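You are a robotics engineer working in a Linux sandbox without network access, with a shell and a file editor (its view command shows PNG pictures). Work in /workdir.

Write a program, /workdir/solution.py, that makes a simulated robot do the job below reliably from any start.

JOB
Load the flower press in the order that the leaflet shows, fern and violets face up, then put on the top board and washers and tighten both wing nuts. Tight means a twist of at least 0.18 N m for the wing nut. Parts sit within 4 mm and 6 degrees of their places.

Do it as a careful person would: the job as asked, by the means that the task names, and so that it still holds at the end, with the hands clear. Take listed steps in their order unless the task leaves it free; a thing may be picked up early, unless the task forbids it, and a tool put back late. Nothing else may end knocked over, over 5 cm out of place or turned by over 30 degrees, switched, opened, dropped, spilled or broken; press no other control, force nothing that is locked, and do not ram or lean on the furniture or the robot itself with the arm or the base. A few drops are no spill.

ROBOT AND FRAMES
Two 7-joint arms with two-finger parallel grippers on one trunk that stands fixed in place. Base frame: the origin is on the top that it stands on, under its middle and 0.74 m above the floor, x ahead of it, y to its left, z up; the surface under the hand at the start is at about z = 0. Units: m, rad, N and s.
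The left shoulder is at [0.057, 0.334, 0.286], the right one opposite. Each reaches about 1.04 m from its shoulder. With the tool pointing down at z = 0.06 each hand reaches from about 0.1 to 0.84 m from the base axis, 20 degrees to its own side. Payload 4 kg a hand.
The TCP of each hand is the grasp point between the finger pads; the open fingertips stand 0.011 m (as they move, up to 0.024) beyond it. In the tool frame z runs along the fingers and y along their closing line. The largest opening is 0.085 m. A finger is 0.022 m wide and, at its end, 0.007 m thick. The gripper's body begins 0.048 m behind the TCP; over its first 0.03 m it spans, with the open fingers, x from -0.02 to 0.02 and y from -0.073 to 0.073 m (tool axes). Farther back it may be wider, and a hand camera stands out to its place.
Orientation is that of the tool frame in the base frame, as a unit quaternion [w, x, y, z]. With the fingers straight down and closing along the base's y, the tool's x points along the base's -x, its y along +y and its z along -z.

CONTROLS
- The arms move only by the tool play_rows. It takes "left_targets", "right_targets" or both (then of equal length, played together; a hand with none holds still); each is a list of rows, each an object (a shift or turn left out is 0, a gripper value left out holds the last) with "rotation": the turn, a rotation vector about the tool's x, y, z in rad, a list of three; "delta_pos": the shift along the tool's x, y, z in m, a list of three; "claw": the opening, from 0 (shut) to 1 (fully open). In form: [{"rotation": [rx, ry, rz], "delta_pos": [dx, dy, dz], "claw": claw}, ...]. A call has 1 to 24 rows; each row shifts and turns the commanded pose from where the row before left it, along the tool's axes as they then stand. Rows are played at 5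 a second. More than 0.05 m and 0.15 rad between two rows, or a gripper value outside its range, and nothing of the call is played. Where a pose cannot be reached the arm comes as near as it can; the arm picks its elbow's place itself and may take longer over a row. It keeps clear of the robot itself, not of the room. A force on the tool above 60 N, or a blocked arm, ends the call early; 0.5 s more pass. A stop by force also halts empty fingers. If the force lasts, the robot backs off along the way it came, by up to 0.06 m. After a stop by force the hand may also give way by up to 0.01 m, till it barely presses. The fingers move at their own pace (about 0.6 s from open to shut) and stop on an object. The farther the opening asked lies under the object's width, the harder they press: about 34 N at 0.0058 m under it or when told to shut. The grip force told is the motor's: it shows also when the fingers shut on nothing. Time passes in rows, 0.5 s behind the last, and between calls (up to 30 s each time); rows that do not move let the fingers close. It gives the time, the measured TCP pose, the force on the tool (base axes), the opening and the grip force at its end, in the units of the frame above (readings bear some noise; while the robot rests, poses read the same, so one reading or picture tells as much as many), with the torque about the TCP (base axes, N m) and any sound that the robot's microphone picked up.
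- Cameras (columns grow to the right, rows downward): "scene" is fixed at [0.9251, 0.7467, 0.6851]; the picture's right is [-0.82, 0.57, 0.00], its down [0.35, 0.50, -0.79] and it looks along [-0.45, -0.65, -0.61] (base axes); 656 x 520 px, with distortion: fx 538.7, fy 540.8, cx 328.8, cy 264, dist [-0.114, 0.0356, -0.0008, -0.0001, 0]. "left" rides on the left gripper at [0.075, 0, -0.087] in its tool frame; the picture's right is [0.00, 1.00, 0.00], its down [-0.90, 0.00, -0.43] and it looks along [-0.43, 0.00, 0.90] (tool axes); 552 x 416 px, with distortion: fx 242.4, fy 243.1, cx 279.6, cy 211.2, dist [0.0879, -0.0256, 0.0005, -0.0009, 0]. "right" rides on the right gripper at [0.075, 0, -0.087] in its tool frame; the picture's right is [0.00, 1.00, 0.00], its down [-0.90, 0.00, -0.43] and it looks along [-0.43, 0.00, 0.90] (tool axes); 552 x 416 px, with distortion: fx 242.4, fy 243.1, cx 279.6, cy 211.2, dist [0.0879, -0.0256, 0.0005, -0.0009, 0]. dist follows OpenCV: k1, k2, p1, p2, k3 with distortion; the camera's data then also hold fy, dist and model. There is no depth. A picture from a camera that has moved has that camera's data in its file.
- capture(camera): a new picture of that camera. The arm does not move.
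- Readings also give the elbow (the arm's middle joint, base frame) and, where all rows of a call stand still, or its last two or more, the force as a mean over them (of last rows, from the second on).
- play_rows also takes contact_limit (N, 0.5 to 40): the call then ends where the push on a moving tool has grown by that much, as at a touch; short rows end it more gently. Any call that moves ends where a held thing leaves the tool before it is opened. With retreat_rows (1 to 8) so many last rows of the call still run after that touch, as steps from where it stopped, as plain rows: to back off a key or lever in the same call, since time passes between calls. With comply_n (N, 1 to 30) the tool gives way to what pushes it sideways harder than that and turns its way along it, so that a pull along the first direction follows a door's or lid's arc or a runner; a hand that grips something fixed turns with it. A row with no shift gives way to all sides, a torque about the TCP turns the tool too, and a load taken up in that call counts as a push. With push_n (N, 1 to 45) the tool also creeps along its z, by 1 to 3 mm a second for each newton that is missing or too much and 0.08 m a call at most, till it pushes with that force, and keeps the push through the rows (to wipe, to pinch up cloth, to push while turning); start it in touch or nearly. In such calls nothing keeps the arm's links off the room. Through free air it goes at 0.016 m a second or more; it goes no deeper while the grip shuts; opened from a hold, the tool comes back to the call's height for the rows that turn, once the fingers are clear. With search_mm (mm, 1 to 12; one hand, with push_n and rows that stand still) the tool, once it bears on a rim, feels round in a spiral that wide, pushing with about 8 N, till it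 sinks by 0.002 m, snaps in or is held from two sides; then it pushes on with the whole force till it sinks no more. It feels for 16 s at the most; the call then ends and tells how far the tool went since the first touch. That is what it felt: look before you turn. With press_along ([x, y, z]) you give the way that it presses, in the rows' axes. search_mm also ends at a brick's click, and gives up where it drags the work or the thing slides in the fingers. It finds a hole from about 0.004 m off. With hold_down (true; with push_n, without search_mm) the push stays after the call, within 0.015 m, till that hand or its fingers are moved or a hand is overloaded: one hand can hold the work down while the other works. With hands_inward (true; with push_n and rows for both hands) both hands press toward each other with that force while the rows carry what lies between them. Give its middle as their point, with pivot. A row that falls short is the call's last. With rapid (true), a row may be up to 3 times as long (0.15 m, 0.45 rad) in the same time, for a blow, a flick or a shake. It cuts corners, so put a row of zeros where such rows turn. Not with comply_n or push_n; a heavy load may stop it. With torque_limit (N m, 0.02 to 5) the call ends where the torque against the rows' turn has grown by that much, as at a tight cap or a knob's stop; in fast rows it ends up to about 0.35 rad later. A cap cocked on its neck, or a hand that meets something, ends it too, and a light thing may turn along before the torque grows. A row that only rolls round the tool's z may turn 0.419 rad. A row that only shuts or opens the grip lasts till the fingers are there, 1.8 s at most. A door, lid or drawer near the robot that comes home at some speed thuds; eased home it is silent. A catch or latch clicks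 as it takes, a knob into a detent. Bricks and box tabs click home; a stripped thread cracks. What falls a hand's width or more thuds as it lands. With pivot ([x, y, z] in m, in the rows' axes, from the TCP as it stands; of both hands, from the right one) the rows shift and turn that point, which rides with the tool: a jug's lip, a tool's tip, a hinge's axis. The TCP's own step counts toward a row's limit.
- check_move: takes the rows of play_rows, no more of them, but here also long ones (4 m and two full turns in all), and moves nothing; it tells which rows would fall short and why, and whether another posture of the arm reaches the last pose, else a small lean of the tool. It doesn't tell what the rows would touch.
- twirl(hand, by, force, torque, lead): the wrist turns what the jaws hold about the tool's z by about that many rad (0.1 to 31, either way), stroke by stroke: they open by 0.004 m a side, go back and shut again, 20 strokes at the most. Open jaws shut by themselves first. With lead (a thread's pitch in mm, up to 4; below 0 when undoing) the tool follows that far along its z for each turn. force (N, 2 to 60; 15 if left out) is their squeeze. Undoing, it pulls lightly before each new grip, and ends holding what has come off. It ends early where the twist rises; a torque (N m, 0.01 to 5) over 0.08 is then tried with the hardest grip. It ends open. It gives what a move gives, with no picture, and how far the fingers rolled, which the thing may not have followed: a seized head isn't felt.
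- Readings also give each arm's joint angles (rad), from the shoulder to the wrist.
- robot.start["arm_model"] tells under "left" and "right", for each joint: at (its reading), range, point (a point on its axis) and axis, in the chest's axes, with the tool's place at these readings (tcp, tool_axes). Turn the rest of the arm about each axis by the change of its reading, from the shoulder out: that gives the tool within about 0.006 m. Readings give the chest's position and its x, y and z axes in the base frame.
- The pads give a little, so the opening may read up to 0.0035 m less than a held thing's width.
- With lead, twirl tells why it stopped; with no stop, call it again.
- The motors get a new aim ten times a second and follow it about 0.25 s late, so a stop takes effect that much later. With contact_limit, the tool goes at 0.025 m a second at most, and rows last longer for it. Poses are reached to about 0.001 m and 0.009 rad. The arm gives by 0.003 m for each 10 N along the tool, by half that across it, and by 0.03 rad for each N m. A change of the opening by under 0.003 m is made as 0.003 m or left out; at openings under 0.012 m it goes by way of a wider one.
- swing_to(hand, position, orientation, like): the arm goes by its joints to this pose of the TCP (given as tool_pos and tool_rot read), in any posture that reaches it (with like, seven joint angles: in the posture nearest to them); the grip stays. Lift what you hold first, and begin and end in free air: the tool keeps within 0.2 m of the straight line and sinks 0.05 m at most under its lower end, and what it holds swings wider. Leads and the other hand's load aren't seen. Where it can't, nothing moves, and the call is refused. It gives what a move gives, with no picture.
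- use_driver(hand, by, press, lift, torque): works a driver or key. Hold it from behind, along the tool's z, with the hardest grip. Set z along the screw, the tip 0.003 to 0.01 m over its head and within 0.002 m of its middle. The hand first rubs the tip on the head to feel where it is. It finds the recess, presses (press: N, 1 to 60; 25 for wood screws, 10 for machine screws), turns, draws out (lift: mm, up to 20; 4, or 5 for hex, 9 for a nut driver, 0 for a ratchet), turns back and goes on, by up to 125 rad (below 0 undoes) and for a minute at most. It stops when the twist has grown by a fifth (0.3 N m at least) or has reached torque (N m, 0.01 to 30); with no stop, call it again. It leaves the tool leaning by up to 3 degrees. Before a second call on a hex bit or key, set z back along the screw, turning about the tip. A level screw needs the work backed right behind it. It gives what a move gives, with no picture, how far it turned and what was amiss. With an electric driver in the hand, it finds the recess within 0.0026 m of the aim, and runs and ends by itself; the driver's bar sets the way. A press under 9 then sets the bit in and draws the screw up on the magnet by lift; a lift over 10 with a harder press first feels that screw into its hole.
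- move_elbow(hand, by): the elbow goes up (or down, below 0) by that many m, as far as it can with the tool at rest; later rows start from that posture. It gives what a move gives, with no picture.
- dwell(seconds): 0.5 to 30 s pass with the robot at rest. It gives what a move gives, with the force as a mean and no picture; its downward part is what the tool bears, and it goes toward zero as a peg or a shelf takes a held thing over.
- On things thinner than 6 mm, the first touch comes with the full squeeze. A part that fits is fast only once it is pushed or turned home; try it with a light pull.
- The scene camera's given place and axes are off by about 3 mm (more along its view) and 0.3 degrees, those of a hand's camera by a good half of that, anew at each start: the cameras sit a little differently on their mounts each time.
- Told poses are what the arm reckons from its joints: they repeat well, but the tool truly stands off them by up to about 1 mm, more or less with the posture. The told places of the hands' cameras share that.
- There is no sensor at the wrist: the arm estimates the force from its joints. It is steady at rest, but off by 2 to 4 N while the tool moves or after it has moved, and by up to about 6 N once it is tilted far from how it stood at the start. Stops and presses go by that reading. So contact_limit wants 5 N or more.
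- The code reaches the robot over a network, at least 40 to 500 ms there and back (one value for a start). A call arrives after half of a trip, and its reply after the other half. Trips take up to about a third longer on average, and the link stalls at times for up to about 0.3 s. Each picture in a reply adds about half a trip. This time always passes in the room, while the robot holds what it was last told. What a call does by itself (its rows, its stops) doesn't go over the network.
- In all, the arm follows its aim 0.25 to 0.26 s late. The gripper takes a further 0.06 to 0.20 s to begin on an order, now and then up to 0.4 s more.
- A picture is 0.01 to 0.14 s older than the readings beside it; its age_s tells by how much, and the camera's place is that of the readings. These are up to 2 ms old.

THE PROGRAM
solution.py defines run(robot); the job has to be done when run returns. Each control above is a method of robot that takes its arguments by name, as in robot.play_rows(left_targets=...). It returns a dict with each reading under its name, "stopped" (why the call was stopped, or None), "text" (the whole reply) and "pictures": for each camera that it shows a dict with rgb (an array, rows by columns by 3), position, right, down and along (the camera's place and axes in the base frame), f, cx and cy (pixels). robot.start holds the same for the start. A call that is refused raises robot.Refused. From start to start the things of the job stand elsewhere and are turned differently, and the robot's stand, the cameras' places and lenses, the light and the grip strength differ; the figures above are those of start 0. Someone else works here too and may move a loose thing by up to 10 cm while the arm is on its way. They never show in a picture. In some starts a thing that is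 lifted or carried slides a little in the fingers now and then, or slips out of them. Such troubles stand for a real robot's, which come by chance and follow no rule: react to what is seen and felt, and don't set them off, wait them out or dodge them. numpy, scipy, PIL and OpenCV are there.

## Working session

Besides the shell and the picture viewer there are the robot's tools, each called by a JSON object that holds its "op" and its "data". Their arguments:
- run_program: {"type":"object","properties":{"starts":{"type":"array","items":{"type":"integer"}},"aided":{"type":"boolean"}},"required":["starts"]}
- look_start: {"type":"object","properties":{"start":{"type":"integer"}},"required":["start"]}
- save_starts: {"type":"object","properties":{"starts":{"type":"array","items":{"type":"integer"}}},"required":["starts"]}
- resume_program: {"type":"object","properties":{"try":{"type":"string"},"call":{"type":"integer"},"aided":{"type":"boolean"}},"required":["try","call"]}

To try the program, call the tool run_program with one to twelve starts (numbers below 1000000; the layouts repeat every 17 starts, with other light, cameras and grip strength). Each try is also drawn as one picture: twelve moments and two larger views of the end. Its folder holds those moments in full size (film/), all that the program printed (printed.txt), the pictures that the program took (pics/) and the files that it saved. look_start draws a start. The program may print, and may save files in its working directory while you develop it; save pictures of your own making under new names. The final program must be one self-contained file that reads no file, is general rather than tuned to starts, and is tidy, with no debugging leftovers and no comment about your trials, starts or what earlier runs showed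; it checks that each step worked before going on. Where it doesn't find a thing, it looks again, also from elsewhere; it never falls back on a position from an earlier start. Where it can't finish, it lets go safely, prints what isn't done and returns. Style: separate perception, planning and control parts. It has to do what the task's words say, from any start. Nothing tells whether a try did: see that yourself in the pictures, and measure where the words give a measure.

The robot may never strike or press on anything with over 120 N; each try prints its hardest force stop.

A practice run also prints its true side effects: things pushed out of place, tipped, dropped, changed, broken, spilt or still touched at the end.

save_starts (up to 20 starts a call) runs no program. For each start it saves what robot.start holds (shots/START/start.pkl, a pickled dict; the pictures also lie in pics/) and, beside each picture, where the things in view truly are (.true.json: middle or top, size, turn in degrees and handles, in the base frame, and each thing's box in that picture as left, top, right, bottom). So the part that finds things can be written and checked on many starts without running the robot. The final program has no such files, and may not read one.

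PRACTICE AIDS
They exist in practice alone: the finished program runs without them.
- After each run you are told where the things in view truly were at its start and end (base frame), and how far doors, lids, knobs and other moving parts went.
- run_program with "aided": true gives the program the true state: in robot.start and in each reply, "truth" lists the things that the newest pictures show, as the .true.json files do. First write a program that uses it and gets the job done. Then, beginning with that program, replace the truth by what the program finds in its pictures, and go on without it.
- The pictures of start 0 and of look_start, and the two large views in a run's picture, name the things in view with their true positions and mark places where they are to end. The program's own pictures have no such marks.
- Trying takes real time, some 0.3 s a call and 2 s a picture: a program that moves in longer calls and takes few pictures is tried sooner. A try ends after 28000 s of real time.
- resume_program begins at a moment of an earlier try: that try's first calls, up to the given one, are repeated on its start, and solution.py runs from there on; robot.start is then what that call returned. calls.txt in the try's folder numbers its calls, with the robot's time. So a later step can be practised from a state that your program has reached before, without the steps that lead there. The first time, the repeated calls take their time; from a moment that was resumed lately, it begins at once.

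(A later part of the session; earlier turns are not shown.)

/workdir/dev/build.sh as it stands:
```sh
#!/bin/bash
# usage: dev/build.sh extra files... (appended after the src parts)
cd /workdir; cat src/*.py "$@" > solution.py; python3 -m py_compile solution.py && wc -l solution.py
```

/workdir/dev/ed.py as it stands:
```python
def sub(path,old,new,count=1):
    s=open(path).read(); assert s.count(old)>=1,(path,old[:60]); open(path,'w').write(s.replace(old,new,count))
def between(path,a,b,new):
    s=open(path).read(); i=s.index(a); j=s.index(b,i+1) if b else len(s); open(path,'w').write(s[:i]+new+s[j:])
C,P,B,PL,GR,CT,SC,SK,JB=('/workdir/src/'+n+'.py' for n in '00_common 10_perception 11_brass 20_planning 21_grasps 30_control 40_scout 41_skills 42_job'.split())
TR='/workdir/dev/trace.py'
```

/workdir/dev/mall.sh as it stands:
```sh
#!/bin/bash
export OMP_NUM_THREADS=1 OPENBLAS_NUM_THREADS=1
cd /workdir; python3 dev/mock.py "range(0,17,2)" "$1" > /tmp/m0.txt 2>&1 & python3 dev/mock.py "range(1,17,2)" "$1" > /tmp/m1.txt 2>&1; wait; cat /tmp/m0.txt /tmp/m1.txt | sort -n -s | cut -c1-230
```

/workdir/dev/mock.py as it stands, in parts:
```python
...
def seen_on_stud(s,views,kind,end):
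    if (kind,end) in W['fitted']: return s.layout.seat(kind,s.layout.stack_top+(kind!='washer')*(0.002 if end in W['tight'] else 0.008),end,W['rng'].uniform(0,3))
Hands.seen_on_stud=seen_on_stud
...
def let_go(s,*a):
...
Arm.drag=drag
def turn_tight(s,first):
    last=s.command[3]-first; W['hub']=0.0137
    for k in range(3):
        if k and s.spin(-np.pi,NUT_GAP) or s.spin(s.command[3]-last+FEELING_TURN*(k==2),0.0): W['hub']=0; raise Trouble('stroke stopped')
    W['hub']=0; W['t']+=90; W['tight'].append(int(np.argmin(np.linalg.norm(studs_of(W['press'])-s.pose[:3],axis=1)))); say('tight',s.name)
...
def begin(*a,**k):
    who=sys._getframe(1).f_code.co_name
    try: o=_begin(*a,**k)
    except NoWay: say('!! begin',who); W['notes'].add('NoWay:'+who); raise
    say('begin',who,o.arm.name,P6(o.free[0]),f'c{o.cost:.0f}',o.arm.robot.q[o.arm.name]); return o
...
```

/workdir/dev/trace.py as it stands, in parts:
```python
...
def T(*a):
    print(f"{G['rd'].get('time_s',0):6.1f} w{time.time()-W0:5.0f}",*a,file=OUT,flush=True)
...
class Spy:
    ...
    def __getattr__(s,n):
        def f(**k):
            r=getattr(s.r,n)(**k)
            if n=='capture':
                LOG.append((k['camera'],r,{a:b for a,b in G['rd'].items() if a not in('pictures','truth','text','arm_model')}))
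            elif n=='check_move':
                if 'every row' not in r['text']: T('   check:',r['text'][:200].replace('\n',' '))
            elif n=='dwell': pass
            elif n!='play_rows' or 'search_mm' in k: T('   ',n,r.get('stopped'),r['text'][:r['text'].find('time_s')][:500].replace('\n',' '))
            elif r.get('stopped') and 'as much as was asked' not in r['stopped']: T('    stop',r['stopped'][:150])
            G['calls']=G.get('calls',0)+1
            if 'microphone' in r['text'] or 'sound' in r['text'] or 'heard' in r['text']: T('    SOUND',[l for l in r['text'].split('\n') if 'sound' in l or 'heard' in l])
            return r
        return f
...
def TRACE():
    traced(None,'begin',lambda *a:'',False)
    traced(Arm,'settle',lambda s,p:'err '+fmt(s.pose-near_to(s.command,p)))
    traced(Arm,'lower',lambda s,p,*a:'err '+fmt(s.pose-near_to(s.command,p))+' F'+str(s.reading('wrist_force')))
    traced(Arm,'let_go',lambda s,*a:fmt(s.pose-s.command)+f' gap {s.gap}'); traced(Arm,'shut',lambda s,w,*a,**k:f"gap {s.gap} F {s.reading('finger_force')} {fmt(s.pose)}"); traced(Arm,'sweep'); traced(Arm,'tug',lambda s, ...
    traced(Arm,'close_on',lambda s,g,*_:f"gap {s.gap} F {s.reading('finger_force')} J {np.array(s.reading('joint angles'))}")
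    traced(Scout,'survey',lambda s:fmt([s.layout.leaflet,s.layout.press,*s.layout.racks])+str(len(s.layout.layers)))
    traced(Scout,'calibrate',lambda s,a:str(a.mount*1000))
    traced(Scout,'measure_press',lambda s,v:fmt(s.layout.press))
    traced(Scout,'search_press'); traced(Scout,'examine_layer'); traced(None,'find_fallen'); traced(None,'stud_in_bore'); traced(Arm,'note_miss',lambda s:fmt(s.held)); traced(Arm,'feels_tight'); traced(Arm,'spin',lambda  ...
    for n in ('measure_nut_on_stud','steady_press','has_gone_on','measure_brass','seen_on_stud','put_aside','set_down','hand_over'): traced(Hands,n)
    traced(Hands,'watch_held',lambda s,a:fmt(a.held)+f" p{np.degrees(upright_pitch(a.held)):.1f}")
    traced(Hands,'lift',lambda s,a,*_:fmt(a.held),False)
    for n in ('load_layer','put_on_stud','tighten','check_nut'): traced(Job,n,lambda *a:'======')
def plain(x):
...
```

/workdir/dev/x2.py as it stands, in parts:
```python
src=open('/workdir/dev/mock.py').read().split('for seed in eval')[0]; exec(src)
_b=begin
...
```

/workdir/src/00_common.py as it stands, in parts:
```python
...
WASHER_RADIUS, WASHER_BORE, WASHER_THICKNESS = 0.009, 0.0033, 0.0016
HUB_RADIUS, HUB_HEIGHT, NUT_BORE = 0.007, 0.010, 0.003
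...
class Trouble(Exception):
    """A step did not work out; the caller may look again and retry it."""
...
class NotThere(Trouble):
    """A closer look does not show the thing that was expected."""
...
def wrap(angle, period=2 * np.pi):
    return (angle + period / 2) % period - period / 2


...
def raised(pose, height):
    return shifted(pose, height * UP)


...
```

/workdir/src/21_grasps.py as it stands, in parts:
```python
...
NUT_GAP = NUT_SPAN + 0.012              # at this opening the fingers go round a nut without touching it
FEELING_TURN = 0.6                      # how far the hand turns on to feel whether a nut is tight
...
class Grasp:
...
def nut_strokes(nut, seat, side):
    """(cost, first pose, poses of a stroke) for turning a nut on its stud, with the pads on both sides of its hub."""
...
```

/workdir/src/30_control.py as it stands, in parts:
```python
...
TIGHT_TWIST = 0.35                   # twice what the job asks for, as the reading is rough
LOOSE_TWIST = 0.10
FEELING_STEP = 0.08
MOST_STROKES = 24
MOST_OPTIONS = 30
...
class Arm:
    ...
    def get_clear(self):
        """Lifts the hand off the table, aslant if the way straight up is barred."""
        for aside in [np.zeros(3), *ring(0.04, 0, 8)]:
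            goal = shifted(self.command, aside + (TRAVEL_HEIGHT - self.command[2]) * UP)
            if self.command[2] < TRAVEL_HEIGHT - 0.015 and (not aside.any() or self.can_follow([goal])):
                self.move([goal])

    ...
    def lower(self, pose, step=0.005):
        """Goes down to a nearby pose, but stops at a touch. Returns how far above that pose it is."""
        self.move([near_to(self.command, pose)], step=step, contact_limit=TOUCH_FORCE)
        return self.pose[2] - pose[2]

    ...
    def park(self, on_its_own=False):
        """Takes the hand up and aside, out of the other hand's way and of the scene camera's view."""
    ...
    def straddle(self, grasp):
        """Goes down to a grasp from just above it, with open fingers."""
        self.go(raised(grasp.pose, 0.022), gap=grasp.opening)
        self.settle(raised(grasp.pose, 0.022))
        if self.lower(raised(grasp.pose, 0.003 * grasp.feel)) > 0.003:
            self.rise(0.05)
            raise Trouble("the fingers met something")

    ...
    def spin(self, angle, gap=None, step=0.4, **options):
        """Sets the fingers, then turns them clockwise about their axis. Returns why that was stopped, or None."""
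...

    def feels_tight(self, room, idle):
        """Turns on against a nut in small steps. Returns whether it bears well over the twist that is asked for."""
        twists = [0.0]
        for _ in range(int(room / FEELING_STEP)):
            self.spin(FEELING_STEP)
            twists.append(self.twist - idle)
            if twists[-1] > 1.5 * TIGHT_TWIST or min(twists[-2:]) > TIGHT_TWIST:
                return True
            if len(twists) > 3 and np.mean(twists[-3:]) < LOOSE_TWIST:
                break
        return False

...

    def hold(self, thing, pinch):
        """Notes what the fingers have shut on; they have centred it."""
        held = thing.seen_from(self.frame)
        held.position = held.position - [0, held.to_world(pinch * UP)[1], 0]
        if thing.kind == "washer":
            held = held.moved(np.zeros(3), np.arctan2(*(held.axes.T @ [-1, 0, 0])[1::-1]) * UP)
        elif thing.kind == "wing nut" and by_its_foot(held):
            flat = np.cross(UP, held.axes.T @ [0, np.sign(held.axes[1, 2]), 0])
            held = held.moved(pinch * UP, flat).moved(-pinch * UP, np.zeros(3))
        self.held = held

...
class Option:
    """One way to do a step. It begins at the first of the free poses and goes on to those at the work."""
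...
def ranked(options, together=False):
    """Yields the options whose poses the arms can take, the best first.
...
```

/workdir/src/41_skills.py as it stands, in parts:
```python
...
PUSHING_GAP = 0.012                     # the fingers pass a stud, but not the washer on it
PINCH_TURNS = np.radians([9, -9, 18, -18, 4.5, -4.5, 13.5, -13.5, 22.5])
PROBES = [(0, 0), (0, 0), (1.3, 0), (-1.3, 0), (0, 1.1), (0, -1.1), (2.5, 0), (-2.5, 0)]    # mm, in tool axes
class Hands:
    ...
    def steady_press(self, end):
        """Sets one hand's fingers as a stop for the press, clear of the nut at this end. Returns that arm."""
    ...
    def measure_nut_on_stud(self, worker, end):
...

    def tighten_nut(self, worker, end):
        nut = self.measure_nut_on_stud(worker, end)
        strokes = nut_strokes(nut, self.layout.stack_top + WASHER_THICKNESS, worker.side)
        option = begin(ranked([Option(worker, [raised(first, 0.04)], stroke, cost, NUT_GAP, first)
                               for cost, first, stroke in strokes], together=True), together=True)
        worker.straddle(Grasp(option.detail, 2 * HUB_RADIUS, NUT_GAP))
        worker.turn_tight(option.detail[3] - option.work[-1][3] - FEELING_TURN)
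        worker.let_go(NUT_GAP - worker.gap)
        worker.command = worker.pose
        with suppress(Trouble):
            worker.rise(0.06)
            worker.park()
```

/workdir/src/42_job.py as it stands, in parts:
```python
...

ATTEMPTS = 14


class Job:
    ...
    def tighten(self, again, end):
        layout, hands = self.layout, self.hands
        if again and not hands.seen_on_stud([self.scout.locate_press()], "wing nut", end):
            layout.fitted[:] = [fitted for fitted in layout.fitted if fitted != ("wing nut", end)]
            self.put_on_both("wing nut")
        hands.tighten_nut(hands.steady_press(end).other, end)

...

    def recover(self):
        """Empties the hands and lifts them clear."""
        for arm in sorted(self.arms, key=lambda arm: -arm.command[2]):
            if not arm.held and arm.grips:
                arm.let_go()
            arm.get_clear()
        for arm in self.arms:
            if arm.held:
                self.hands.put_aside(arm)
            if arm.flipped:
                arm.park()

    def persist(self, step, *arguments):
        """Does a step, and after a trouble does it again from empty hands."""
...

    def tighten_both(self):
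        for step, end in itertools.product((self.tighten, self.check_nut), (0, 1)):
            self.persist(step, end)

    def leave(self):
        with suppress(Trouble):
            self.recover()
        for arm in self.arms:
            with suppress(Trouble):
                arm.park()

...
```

```bash
cd /workdir && ls -la runs/047_start1712; grep -E "spin left 0.0600|spin right 0.0600|REFEEL" runs/047_start1712/trace.txt | sed -E 's/ w *[0-9]+//; s/-> None//; s/j7.*//' | cut -c1-130 | head -56; ls runs/047_start1712/pics | head -30
```

```text
total 79484
drwxr-xr-x   4 agent agent     4096 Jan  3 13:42 .
drwxr-xr-x 155 agent agent     4096 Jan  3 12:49 ..
-rw-r--r--   1 agent agent    21925 Jan  1  1970 calls.txt
drwxr-xr-x   2 agent agent     4096 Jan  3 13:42 film
-rw-r--r--   1 agent agent  1448330 Jan  1  1970 film.png
-rw-r--r--   1 agent agent 79675701 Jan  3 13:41 log.pkl
drwxr-xr-x   2 agent agent    12288 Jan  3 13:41 pics
-rw-r--r--   1 agent agent       33 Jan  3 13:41 printed.txt
-rw-r--r--   1 agent agent   160233 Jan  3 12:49 solution.py
-rw-r--r--   1 agent agent     2692 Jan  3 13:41 states.pkl
-rw-r--r--   1 agent agent    36782 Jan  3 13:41 trace.txt
 737.7 spin left 0.0600  [417.4 -10.4  78.3][72.2  0.2 -0.3] gap 0.0137 Tz 0.0 F [-3.7, -0.6, 0.2] 
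 738.6 spin left 0.0600  [418.1 -10.7  78.6][68.9  0.3 -0.2] gap 0.0137 Tz 0.0 F [-1.6, -1.9, -1.7] 
 739.5 spin left 0.0600  [418.1 -10.5  78.6][65.6  0.3 -0.2] gap 0.0133 Tz -0.11 F [-0.7, -0.9, -0.5] 
 740.5 spin left 0.0600  [418.  -10.7  78.5][61.8  0.4 -0.1] gap 0.0133 Tz -0.13 F [-1.2, -0.4, -0.5] 
 741.4 spin left 0.0600  [417.8 -10.6  78.6][58.7  0.2 -0.1] gap 0.013 Tz 0.11 F [-0.5, -1.5, -0.8] 
 742.3 spin left 0.0600  [417.9 -10.3  78.6][55.1  0.2 -0.1] gap 0.013 Tz 0.17 F [-0.1, -0.7, -1.1] 
 743.2 spin left 0.0600  [417.9 -10.4  78.5][51.8  0.2 -0.1] gap 0.013 Tz 0.13 F [-0.4, -2.2, 0.0] 
 744.1 spin left 0.0600  [417.8 -10.3  78.5][48.4  0.2 -0.1] gap 0.013 Tz 0.27 F [0.9, -0.9, -0.6] 
 745.1 spin left 0.0600  [417.8 -10.3  78.5][44.9  0.2 -0.1] gap 0.013 Tz 0.22 F [-1.0, -2.7, 0.1] 
 746.0 spin left 0.0600  [417.6  -9.8  78.4][41.8  0.2 -0.1] gap 0.013 Tz 0.16 F [0.6, -0.4, -0.8] 
 746.9 spin left 0.0600  [418.4 -10.   78.8][38.5 -0.   0.3] gap 0.0133 Tz 0.22 F [1.5, -1.0, -1.1] 
 747.8 spin left 0.0600  [418.6  -9.7  78.7][35.7 -0.1  0.1] gap 0.0137 Tz 0.61 F [0.7, -0.2, -1.9] 
 753.8 REFEEL 0 idle [0.07, 0.03, 0.09, 0.0, -0.01, -0.04] from 78.0 -0.02@78.0 -0.02@78.0 -0.13@78.0 -0.15@78.0 0.09@78.0 0.15@78
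 932.8 spin left 0.0600  [562.3 -19.3  78.5][91.8  0.1 -0.2] gap 0.0137 Tz -0.03 F [1.0, -2.0, -0.4] 
 933.7 spin left 0.0600  [562.4 -19.3  78.4][88.3  0.2 -0.3] gap 0.0137 Tz -0.18 F [0.4, -1.0, -0.4] 
 934.6 spin left 0.0600  [562.4 -19.5  78.3][84.8  0.1 -0.2] gap 0.0137 Tz 0.08 F [-0.5, -1.2, -1.2] 
 935.5 spin left 0.0600  [562.4 -19.4  78.3][81.2  0.2  0. ] gap 0.0137 Tz 0.01 F [-0.4, -1.9, -1.3] 
 936.4 spin left 0.0600  [562.3 -19.5  78.2][77.7  0.2  0. ] gap 0.0137 Tz -0.09 F [0.9, -1.2, -0.2] 
 937.3 spin left 0.0600  [562.2 -19.5  78.2][74.3  0.2  0. ] gap 0.0133 Tz 0.04 F [0.3, -1.0, -0.8] 
 938.2 spin left 0.0600  [562.4 -19.3  77.9][70.9  0.2  0. ] gap 0.0133 Tz -0.09 F [-0.2, -1.9, -1.2] 
 939.1 spin left 0.0600  [562.8 -18.5  77.9][67.4  0.3 -0.1] gap 0.013 Tz -0.01 F [0.9, -2.1, -0.7] 
 940.1 spin left 0.0600  [562.7 -18.8  78. ][64.2  0.4 -0.1] gap 0.013 Tz 0.04 F [0.3, -2.0, 0.5] 
 941.0 spin left 0.0600  [562.7 -19.   78. ][60.8  0.3 -0. ] gap 0.0122 Tz 0.05 F [-0.1, -1.8, -0.6] 
 941.9 spin left 0.0600  [562.2 -19.3  77.8][57.   0.3 -0. ] gap 0.0122 Tz -0.02 F [0.5, -1.9, -1.0] 
 942.8 spin left 0.0600  [562.3 -19.4  77.9][53.7  0.3  0.1] gap 0.013 Tz 0.08 F [1.1, -0.7, 0.1] 
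 943.7 spin left 0.0600  [562.6 -19.5  77.9][50.4  0.3  0.1] gap 0.013 Tz 0.19 F [0.7, -1.6, -1.7] 
 944.6 spin left 0.0600  [562.9 -20.2  78.1][47.5  0.3  0.2] gap 0.0133 Tz 0.22 F [0.2, -2.3, -0.7] 
 945.6 spin left 0.0600  [562.4 -21.   78.1][44.5  0.4  0.2] gap 0.0137 Tz 0.63 F [-1.1, -4.1, 0.3] 
 951.3 REFEEL 1 idle [0.1, -0.1, -0.04, -0.08, 0.01, -0.11] from 281.0 0.01@279.0 -0.14@276.0 0.12@272.0 0.05@271.0 -0.05@271.0 0.
 996.0 spin left 0.0600  [418.7  -5.2  78.3][235.5  -0.   -0.3] gap 0.0137 Tz -0.02 F [0.2, -1.5, 0.5] 
 996.9 spin left 0.0600  [418.7  -5.2  78.3][232.1   0.2  -0.2] gap 0.0137 Tz -0.1 F [0.9, -2.0, -0.4] 
 997.9 spin left 0.0600  [418.6  -5.3  78.3][228.8   0.1  -0.2] gap 0.0133 Tz 0.03 F [1.0, -1.2, -0.1] 
 998.8 spin left 0.0600  [418.6  -5.5  78.4][225.2   0.2  -0.2] gap 0.0133 Tz 0.03 F [0.5, -1.6, -0.2] 
 999.7 spin left 0.0600  [418.5  -5.4  78.4][221.8   0.2  -0.2] gap 0.013 Tz 0.27 F [0.7, -1.0, -0.2] 
1000.6 spin left 0.0600  [418.5  -5.4  78.5][218.4   0.1  -0.1] gap 0.013 Tz 0.17 F [0.8, -2.7, 0.1] 
1001.5 spin left 0.0600  [418.5  -5.1  78.4][215.2   0.2  -0.1] gap 0.013 Tz 0.18 F [-0.7, -2.0, -0.2] 
1002.6 spin left 0.0600  [418.5  -4.9  78.4][211.5   0.2  -0.1] gap 0.013 Tz 0.18 F [-0.7, -0.9, 0.2] 
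1003.5 spin left 0.0600  [418.5  -4.7  78.5][208.1  -0.   -0.1] gap 0.013 Tz 0.18 F [-1.3, 0.0, 0.2] 
1004.4 spin left 0.0600  [418.7  -4.3  78.6][205.4   0.1  -0. ] gap 0.0137 Tz 0.4 F [-0.4, 0.2, 1.4] 
1005.3 spin left 0.0600  [419.2  -3.8  78.2][202.3   0.1   0.3] gap 0.0144 Tz 0.68 F [-0.8, 0.8, 0.3] 
1011.4 REFEEL 0 idle [-0.18, 0.14, 0.11, 0.1, -0.03, -0.1] from 65.0 -0.03@65.0 -0.11@65.0 0.02@65.0 0.02@65.0 0.26@65.0 0.16@65.0
1053.4 spin left 0.0600  [561.6 -25.6  77.9][243.8  -0.1  -0.1] gap 0.0137 Tz 0.17 F [-0.6, -1.7, 0.6] 
1054.3 spin left 0.0600  [561.7 -26.   77.9][240.7  -0.2  -0. ] gap 0.0137 Tz 0.17 F [0.3, -2.5, 0.6] 
1055.2 spin left 0.0600  [561.9 -25.7  77.8][237.1  -0.1   0.1] gap 0.0133 Tz 0.02 F [0.3, -1.7, -0.5] 
1056.2 spin left 0.0600  [562.  -25.5  78. ][233.7  -0.2  -0.1] gap 0.0133 Tz 0.0 F [-0.1, -0.7, -0.5] 
1057.2 spin left 0.0600  [561.9 -25.6  78. ][229.8  -0.1   0. ] gap 0.013 Tz -0.02 F [0.9, -1.4, 0.5] 
1058.1 spin left 0.0600  [562.  -25.6  78. ][226.7  -0.1   0.2] gap 0.013 Tz 0.13 F [0.0, -1.7, -0.1] 
1059.0 spin left 0.0600  [561.9 -25.5  77.9][223.4  -0.1   0. ] gap 0.0122 Tz 0.19 F [0.5, -1.9, -0.5] 
1059.9 spin left 0.0600  [561.9 -25.6  78. ][220.   -0.1   0.1] gap 0.0122 Tz 0.23 F [-0.2, -2.6, 0.2] 
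1060.8 spin left 0.0600  [561.9 -25.8  77.9][216.4   0.    0.1] gap 0.013 Tz 0.19 F [-0.2, -1.8, 0.6] 
1061.8 spin left 0.0600  [561.8 -26.4  77.9][213.7  -0.1   0. ] gap 0.0133 Tz 0.36 F [-0.7, -3.7, -0.5] 
1062.7 spin left 0.0600  [561.6 -26.9  78. ][210.5  -0.1   0. ] gap 0.0144 Tz 0.71 F [-0.5, -5.1, -0.2] 
1068.3 REFEEL 1 idle [0.02, 0.06, 0.07, 0.14, 0.14, 0.11] from 256.0 0.08@256.0 0.08@256.0 -0.07@256.0 -0.09@256.0 -0.11@256.0 0.0
1115.1 spin left 0.0600  [419.4  -2.6  78.9][223.4  -0.   -0.1] gap 0.0137 Tz 0.05 F [-0.3, -2.5, -1.2] 
1116.1 spin left 0.0600  [419.3  -2.6  78.8][220.4  -0.   -0.1] gap 0.0137 Tz -0.09 F [1.0, -3.0, -0.9] 
1117.0 spin left 0.0600  [419.5  -2.6  78.7][216.8  -0.   -0.1] gap 0.0133 Tz -0.03 F [-0.7, -2.8, -0.9] 
1001_left.json
1001_left.png
1003_left.json
1003_left.png
1005_left.json
1005_left.png
1007_left.json
1007_left.png
1012_left.json
1012_left.png
1018_right.json
1018_right.png
1027_left.json
1027_left.png
1029_left.json
1029_left.png
1042_left.json
1042_left.png
1046_left.json
1046_left.png
1048_left.json
1048_left.png
1050_left.json
1050_left.png
1053_left.json
1053_left.png
1055_left.json
1055_left.png
1057_left.json
1057_left.png
```

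```bash
cd /workdir && cat > /tmp/e.py <<'EOF'
exec(open('/workdir/dev/ed.py').read())
sub(CT,'FEELING_STEP = 0.08\n','FEELING_STEP = 0.06\nWING_PLAY = 0.3                      # the fingers turn at least this far round a hub before they meet its wings\n')
between(CT,'    def feels_tight(','    def hold(','''    def feels_tight(self, room, idle, patient):
        """Turns on against a nut in small steps. Returns whether it bears well over the twist that is asked for."""
        twists = [0.0]
        for _ in range(int(room / FEELING_STEP)):
            self.spin(FEELING_STEP)
            twists.append(self.twist - idle)
            if twists[-1] > 1.5 * TIGHT_TWIST or min(twists[-2:]) > TIGHT_TWIST:
                return True
            if len(twists) > 3 and np.mean(twists[-3:]) < LOOSE_TWIST and not patient:
                break
        return False

    def turn_tight(self, first_stroke, seated):
        """Turns the nut between the fingers by half turns, pushing its wings, till it is tight.

        A nut that is seated on its washer is turned in small steps all the way.
        """
        last_yaw, idle = self.command[3] - first_stroke, [self.twist]
        for _ in range(MOST_STROKES):
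            if self.command[3] < last_yaw + 0.1:
                if self.spin(self.command[3] - last_yaw - np.pi, NUT_GAP):
                    raise Trouble("the hand cannot turn back round the wing nut")
                idle.append(self.twist)
            for _ in range(round(WING_PLAY / FEELING_STEP) * seated):
                self.spin(FEELING_STEP, 0.0)
                idle.append(self.twist)
            resisted = seated or self.spin(self.command[3] - last_yaw, 0.0, torque_limit=TIGHT_TWIST)
            if self.gap < HUB_RADIUS:
                raise NotThere("there is no wing nut between the fingers")
            if resisted or self.gap > 2 * HUB_RADIUS + 0.0015 or self.twist - np.median(idle) > 2 * LOOSE_TWIST:
                if self.feels_tight(self.command[3] - last_yaw + FEELING_TURN, np.median(idle), seated):
                    return
            else:
                idle.append(self.twist)
        raise Trouble("the wing nut does not get tight")

''')
between(SK,'    def tighten_nut(',None,'''    def tighten_nut(self, worker, end):
        """Turns a nut till it feels tight. Returns whether it was down on its washer already and has hardly given."""
        nut, seat = self.measure_nut_on_stud(worker, end), self.layout.stack_top + WASHER_THICKNESS
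        seated = bool(nut.position[2] < seat + 0.003)
        options = [Option(worker, [raised(first, 0.04)], stroke, cost, NUT_GAP, first)
                   for cost, first, stroke in nut_strokes(nut, seat, worker.side)]
        option = begin(ranked(options, together=True), together=True)
        worker.straddle(Grasp(option.detail, 2 * HUB_RADIUS, NUT_GAP))
        worker.turn_tight(option.detail[3] - option.work[-1][3] - FEELING_TURN, seated)
        worker.let_go(NUT_GAP - worker.gap)
        worker.command = worker.pose
        worker.get_clear()
        firm = seated and abs(wrap(self.measure_nut_on_stud(worker, end).yaw - nut.yaw, np.pi)) < MOST_GIVE
        with suppress(Trouble):
            worker.park()
        return firm
''')
sub(SK,'PINCH_TURNS =','MOST_GIVE = np.radians(7)               # a tight nut, with the press under it, turns less than this when it is tried\nPINCH_TURNS =')
between(JB,'        hands.tighten_nut(hands.steady_press','    def recover(','''        return hands.tighten_nut(hands.steady_press(end).other, end)

''')
between(JB,'    def tighten_both(','    def leave(','''    def tighten_both(self):
        """Goes over the nuts in turn till neither gives any more, as each may slacken while the stack settles."""
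        firm = [False, False]
        for end in (0, 1) * MOST_ROUNDS:
            firm[end] = self.persist(self.tighten, end)
            if all(firm):
                return
        raise Trouble("the wing nuts do not stay tight")

''')
sub(JB,'ATTEMPTS = 14\n','ATTEMPTS = 14\nMOST_ROUNDS = 6\n')
sub(TR,",'tighten','check_nut')",",'tighten')")
sub(TR,"if 'microphone' in r['text'] or 'sound' in r['text'] or 'heard' in r['text']: T('    SOUND',[l for l in r['text'].split('\\n') if 'sound' in l or 'heard' in l])",
 "snd=[l[:200] for l in r['text'].split('\\n') if any(w in l.lower() for w in ('microphone','sound','heard','thud','crack','click'))]\n            if snd: T('    SOUND',snd)")
M='/workdir/dev/mock.py'
sub(M,"def turn_tight(s,first):","def turn_tight(s,first,seated):")
sub(M,"end,W['rng'].uniform(0,3))","end,W.setdefault(('yaw',end),W['rng'].uniform(0,3))-0.3*min(W['tight'].count(end),2))")
EOF
python3 /tmp/e.py; dev/build.sh && python3 dev/lint.py; grep -n "^TRAVEL_HEIGHT\|^HIGH_TRAVEL" src/*.py; grep -l SOUND runs/*/trace.txt | head -3; dev/mall.sh "[0]"
```

```text
2877 solution.py
undefined set()
unused set()
unknown attrs set()
long lines 0
src/20_planning.py:12:TRAVEL_HEIGHT = 0.115
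src/20_planning.py:13:HIGH_TRAVEL = 0.36
runs/039_start12/trace.txt
runs/039_start16/trace.txt
runs/040_start13/trace.txt
0 0 ok  t1342 cpu21 chk92 sw0 y0.61 [] []
1 0 ok  t1342 cpu20 chk93 sw0 y0.58 [] []
2 0 ok  t1364 cpu29 chk97 sw0 y0.57 ['sweep'] []
3 0 ok  t1343 cpu21 chk94 sw0 y0.61 [] []
4 0 ok  t1355 cpu21 chk94 sw0 y0.61 [] []
5 0 ok  t1293 cpu17 chk88 sw0 y0.51 [] []
6 0 ok  t1308 cpu19 chk87 sw0 y0.51 [] []
7 0 ok  t1303 cpu18 chk86 sw0 y0.57 [] []
8 0 ok  t1327 cpu20 chk92 sw0 y0.52 [] []
9 0 ok  t1395 cpu27 chk100 sw0 y0.57 ['sweep'] []
10 0 ok  t1352 cpu23 chk91 sw0 y0.50 [] []
11 0 ok  t1349 cpu23 chk91 sw0 y0.53 [] []
12 0 ok  t1302 cpu22 chk91 sw0 y0.59 [] []
13 0 ok  t1314 cpu20 chk87 sw0 y0.51 [] []
14 0 ok  t1332 cpu20 chk92 sw0 y0.54 [] []
15 0 ok  t1324 cpu19 chk91 sw0 y0.56 [] []
16 0 ok  t1317 cpu19 chk91 sw0 y0.51 [] []
```

```bash
cd /workdir && grep -h SOUND runs/039_start12/trace.txt | cut -c1-200; for s in 1718 1719 1723; do echo == $s; grep -B3 -A1 -E "measure_press V[0-9]+ -> False" runs/046_start$s/trace.txt | grep -v move_elbow | cut -c1-170 | head -48; done
```

```text
 137.3 w  224     SOUND ['heard: thud']
== 1718
 317.4 w  501 lift  -> None <washer [ 1.1  0.  21.3] y180.0 t160.5 r-19 s0.89>
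 320.1 w  507 begin  -> Opt(right [450.3 -18.7 115. ][-89.9  19.5   0. ] c0) 
 320.1 w  508 watch_held right -> (V43,0.0007) <washer [ 0.7  0.5 21.1] y180.0 t160.5 r-19 s0.87> p19.5
 320.1 w  508 measure_press V43 -> False <press base [449.1  -2.   20. ] y89.7 t0.0 r0 s0.75>
 324.1 w  516 begin  -> Opt(right [449.1  -2.  115. ][-90.3  19.5   0. ] c0) 
 324.1 w  517 watch_held right -> (V44,0.0001) <washer [ 0.8  0.7 21.1] y180.0 t160.5 r-20 s0.86> p19.5
 324.1 w  518 measure_press V44 -> False <press base [449.1  -2.   20. ] y89.7 t0.0 r0 s0.75>
 324.1 w  518 !! put_on_stud False washer Trouble the press is not where it was
--
 334.7 w  539 put_aside right -> None 
 339.5 w  545 begin  -> Opt(right [449.1  -2.  115. ][269.7   0.    0. ] c0) 
 339.5 w  546 measure_press V46 -> False <press base [449.1  -2.   20. ] y89.7 t0.0 r0 s0.75>
 344.1 w  552 search_press  -> None 
 349.7 w  558 begin  -> Opt(left [450. -40. 115.][270.   0.   0.] c0) 
 349.7 w  559 measure_press V48 -> False <press base [450. -40.  20.] y90.0 t0.0 r0 s0.00>
 355.2 w  566 search_press  -> None 
 360.0 w  571 begin  -> Opt(left [450. -40. 115.][270.   0.   0.] c0) 
 360.0 w  572 measure_press V50 -> False <press base [450. -40.  20.] y90.0 t0.0 r0 s0.00>
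 364.6 w  578 search_press  -> None 
 370.2 w  583 begin  -> Opt(left [450. -40. 115.][270.   0.   0.] c0) 
 370.2 w  584 measure_press V52 -> False <press base [450. -40.  20.] y90.0 t0.0 r0 s0.00>
 375.0 w  590 search_press  -> None 
 375.0 w  590 !! put_on_stud True washer Trouble the press is not to be seen from close by
 381.5 w  598 begin  -> Opt(right [450. -40. 115.][270.   0.   0.] c0) 
 381.5 w  599 measure_press V55 -> False <press base [450. -40.  20.] y90.0 t0.0 r0 s0.00>
 386.5 w  605 search_press  -> None 
 391.6 w  610 begin  -> Opt(right [450. -40. 115.][270.   0.   0.] c0) 
 391.6 w  611 measure_press V57 -> False <press base [450. -40.  20.] y90.0 t0.0 r0 s0.00>
 396.6 w  617 search_press  -> None 
 401.1 w  621 begin  -> Opt(right [450. -40. 115.][270.   0.   0.] c0) 
 401.1 w  622 measure_press V59 -> False <press base [450. -40.  20.] y90.0 t0.0 r0 s0.00>
 405.4 w  627 search_press  -> None 
 410.6 w  632 begin  -> Opt(right [450. -40. 115.][270.   0.   0.] c0) 
 410.6 w  633 measure_press V61 -> False <press base [450. -40.  20.] y90.0 t0.0 r0 s0.00>
 415.6 w  639 search_press  -> None 
 415.6 w  639 !! put_on_stud True washer Trouble the press is not to be seen from close by
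 422.8 w  646 begin  -> Opt(left [450. -40. 115.][90.  0.  0.] c0) 
 422.8 w  647 measure_press V63 -> False <press base [450.2 -19.9  20. ] y90.0 t0.0 r0 s0.98>
 424.4 w  648 begin  -> Opt(left [450.2 -19.9 115. ][90.  0.  0.] c0) 
== 1719
 327.7 w  548 lift  -> None <washer [-1.3  0.  20.6] y180.0 t160.7 r19 s0.84>
 331.0 w  555 begin  -> Opt(right [406.   23.5 115. ][136.  -19.3   0. ] c0) 
 331.0 w  556 watch_held right -> (V52,0.0002) <washer [-1.4 -0.1 20.5] y180.0 t160.7 r19 s0.93> p-19.3
 331.0 w  556 measure_press V52 -> False <press base [406.   23.5  20. ] y136.0 t0.0 r0 s1.00>
 331.0 w  556 !! put_on_stud False washer Trouble the press is not where it was
--
 392.5 w  662 lift  -> None <washer [-0.2  0.  20.7] y-180.0 t170.4 r10 s0.91>
 395.6 w  669 begin  -> Opt(right [406.5  23.1 115. ][-44.   -9.6   0. ] c0) 
 395.6 w  670 watch_held right -> (V66,0.0010) <washer [-1.  -0.1 20.2] y-180.0 t170.4 r10 s0.95> p-9.6
 395.6 w  670 measure_press V66 -> False <press base [406.5  23.1  20. ] y136.0 t0.0 r0 s1.00>
 395.6 w  670 !! put_on_stud False washer Trouble the press is not where it was
== 1723
 438.0 w  773 begin  -> Opt(right [443.7  18.6 115. ][-135.3    0.     0. ] c0) 
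 438.0 w  774 watch_held right -> (V67,0.0008) <wing nut [ 0.3  0.8 28.9] y-90.2 t179.5 r0 s0.94> p0.1
 438.0 w  774 measure_press V67 -> False <press base [443.7  18.6  20. ] y44.9 t0.0 r0 s1.00>
 438.0 w  774 !! put_on_stud True wing nut Trouble the press is not where it was
--
 538.4 w  918 lift  -> None <wing nut [ 0.2  0.  29.4] y90.0 t179.9 r-0 s0.73>
 540.8 w  922 begin  -> Opt(left [447.3  22.6 115. ][-134.7   -0.     0. ] c10) 
 540.8 w  923 watch_held left -> (V86,0.0002) <wing nut [ 0.1  0.2 29.3] y90.0 t179.0 r-0 s0.96> p-0.1
 540.8 w  923 measure_press V86 -> False <press base [444.4  19.8  20. ] y45.1 t0.0 r0 s1.00>
 542.4 w  925 begin  -> Opt(left [444.4  19.8 115. ][-134.8   -0.     0. ] c10) 
```

```bash
cd /workdir && for s in 1712 1716 1722 1723; do echo == $s; grep -B5 -A12 -E "!! close_on" runs/046_start$s/trace.txt | grep -E "measure_brass|shut |lower|close_on" | cut -c1-215 | head -7; done; sed -n '/def measure_press/,/def note_stacked/p' src/40_scout.py
```

```text
== 1712
 472.4 w  777 measure_brass right <wing nut [ 476.5 -324.2   16.2] y8.3 t87.6 r-18 s0.92> [ 490.7 -330.5   99.7][-171.    -8.9    0. ] -> <wing nut [ 474.8 -324.6   16. ] y8.9 t88.5 r-20 s0.92> 
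 476.5 w  781 lower right [ 482.7 -331.9   38.1][-170.5  -20.2    0. ] -> 0.0002 err [-0.1 -0.1  0.2][-0.1 -0.1  0.2] F[-1.4, 0.6, 0.0]
 480.3 w  788 shut right 0.0170 0.0000 -> None gap 0.0094 F 21.7 [ 483.3 -331.7   38.5][-170.7  -20.2    0. ]
 482.5 w  790 !! close_on right Grasp([ 482.7 -331.9   38.1][-170.5  -20.2    0. ] feel=False c77) <wing nut [ 474.8 -324.6   16. ] y8.9 t88.5 r-20 s0.92> BadGrip the fingers did not shut on it squarely
 482.5 w  790 !! lift  BadGrip the fingers did not shut on it squarely
 482.5 w  790 !! put_on_stud False wing nut BadGrip the fingers did not shut on it squarely
 498.9 w  813 measure_brass right <wing nut [ 474.7 -319.8    3.5] y0.0 t0.0 r0 s1.00> [ 474.7 -319.8   92. ][105.   0.   0.] -> <wing nut [ 476.  -328.9   14.4] y9.5 t85.8 r-23 s0.91> 
== 1716
 406.0 w  675 measure_brass left <wing nut [700.3 396.3   7. ] y-106.1 t87.2 r3 s0.90> [693.1 402.2  91.5][73.8  2.5  0. ] -> <wing nut [699.6 396.5   7. ] y-106.7 t89.8 r3 s0.90> 
 410.9 w  681 lower left [691.8 400.1  26.2][73.3  3.5  0. ] -> -0.0008 err [-0.3 -0.1 -0.8][ 0.1  0.3 -0.1] F[0.1, -0.9, 0.4]
 414.0 w  684 shut left 0.0170 0.0000 -> None gap 0.0 F 21.1 [691.7 400.1  25.8][73.3  3.7 -0. ]
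 416.2 w  686 !! close_on left Grasp([691.8 400.1  26.2][73.3  3.5  0. ] feel=False c0) <wing nut [699.6 396.5   7. ] y-106.7 t89.8 r3 s0.90> BadGrip the fingers did not shut on it squarely
 416.2 w  686 !! lift  BadGrip the fingers did not shut on it squarely
 416.2 w  686 !! put_on_stud False wing nut BadGrip the fingers did not shut on it squarely
 428.0 w  702 measure_brass left <washer [330.  393.2  11.2] y0.0 t0.0 r0 s0.84> [350.9 429.5  76.7][60.  40.1  0. ] -> <wing nut [327.7 396.1  -8.4] y-131.3 t69.7 r-67 s0.61> 
== 1722
 413.1 w  813 measure_brass left <wing nut [ 198.1 -291.1    6. ] y132.5 t0.0 r0 s0.80> [ 198.1 -291.1   99.4][222.5   0.    0. ] -> <wing nut [ 196.4 -291.5    6. ] y133.7 t0.0 r0 s0.82> 
 419.1 w  819 lower left [ 196.4 -291.5   34.4][223.7   0.    0. ] -> -0.0000 err [ 0.2 -0.1 -0. ][-0.1  0.1  0.1] F[-0.1, -0.3, 1.9]
 422.4 w  823 shut left 0.0360 0.0000 -> None gap 0.0 F 32.4 [ 196.6 -291.4   34.9][223.6   0.3   0.1]
 424.6 w  825 !! close_on left Grasp([ 196.4 -291.5   34.4][223.7   0.    0. ] feel=False c0) <wing nut [ 196.4 -291.5    6. ] y133.7 t0.0 r0 s0.82> BadGrip the fingers did not shut on it squarely
 424.6 w  825 !! lift  BadGrip the fingers did not shut on it squarely
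 424.6 w  825 !! put_on_stud False wing nut BadGrip the fingers did not shut on it squarely
 445.6 w  851 measure_brass left <wing nut [ 160.6 -210.6    3.5] y0.0 t0.0 r0 s0.99> [ 160.6 -210.6   92. ][15.  0.  0.] -> <wing nut [ 171.6 -209.6    6. ] y130.1 t0.0 r0 s0.83> 
== 1723
 365.3 w  651 measure_brass left <wing nut [757.5 262.7   6. ] y141.2 t0.0 r0 s0.77> [757.5 262.7  99.4][51.2  0.   0. ] -> <wing nut [759.4 263.5   2.1] y141.2 t0.0 r0 s0.77> 
 369.5 w  655 lower left [759.4 263.5  30.5][51.2  0.   0. ] -> -0.0003 err [ 0.4 -0.  -0.3][ 0.2  0.1 -0.2] F[-0.7, 1.0, 0.3]
 372.5 w  659 shut left 0.0360 0.0000 -> None gap 0.0 F 28.0 [759.8 263.6  30.4][50.9 -0.  -0.1]
 374.7 w  661 !! close_on left Grasp([759.4 263.5  30.5][51.2  0.   0. ] feel=False c0) <wing nut [759.4 263.5   2.1] y141.2 t0.0 r0 s0.77> BadGrip the fingers did not shut on it squarely
 374.7 w  661 !! lift  BadGrip the fingers did not shut on it squarely
 374.7 w  661 !! put_on_stud False wing nut BadGrip the fingers did not shut on it squarely
 383.1 w  673 measure_brass left <wing nut [ 244.9 -261.7    3.5] y0.0 t0.0 r0 s1.00> [ 244.9 -261.7   92. ][0. 0. 0.] -> <wing nut [ 238.7 -255.6   13. ] y41.4 t88.4 r-19 s0.89> 
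    def measure_press(self, view):
        """Updates the press's place from a view from above. Returns whether the view was good for that."""
        layout, before = self.layout, self.layout.press
        closed = "top board" in layout.stack

        def fitted(guess):
            layout.press = Body.level(*guess.position, same_way_round(guess.yaw, before.yaw), before.kind)
            covered = ([layout.space_of("wing nut", end) for end in (0, 1)] if closed
                       else [corners_of(layout.top_of_press)] * bool(layout.stack))
            guess = Body(layout.press.position, layout.press.axes, "closed press" if closed else before.kind)
            press = fit_box([view.behind(*covered)], guess, LYING + [0, 0, 0.0005, 0, 0, 0], 0.006)
            layout.press = Body.level(*press.position[:2], BASE_SIZE[2], press.yaw, before.kind, press.score)
            return press.score > (0.45 if apart(press, before) < 0.002 else 0.6)

        if fitted(before):
            return apart(layout.press, before) < 0.004 or fitted(layout.press)
        nearby = find_boxes(view, layout.leaflet, before.kind, BASE_SIZE[2], 2, map(material_of, layout.stack))
        if not any(apart(guess, before) < 0.14 and fitted(guess) for guess in nearby):
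            layout.press = before
        return False

    def view_press(self):
        press = self.layout.press
        return begin(ranked([Option(arm, [press_lookout(press, press.yaw + turned)], gap=0.07)
                             for arm in self.arms for turned in (0, np.pi)])).arm.look()

    def locate_press(self):
        """Measures the press with an empty hand's camera. Returns the last view."""
        for _ in range(4):
            before, view = self.layout.press, self.view_press()
            if self.measure_press(view):
                return view
            if self.layout.press is before:
                self.search_press()
        raise Trouble("the press is not to be seen from close by")

    def note_stacked(self, view, kind):
```

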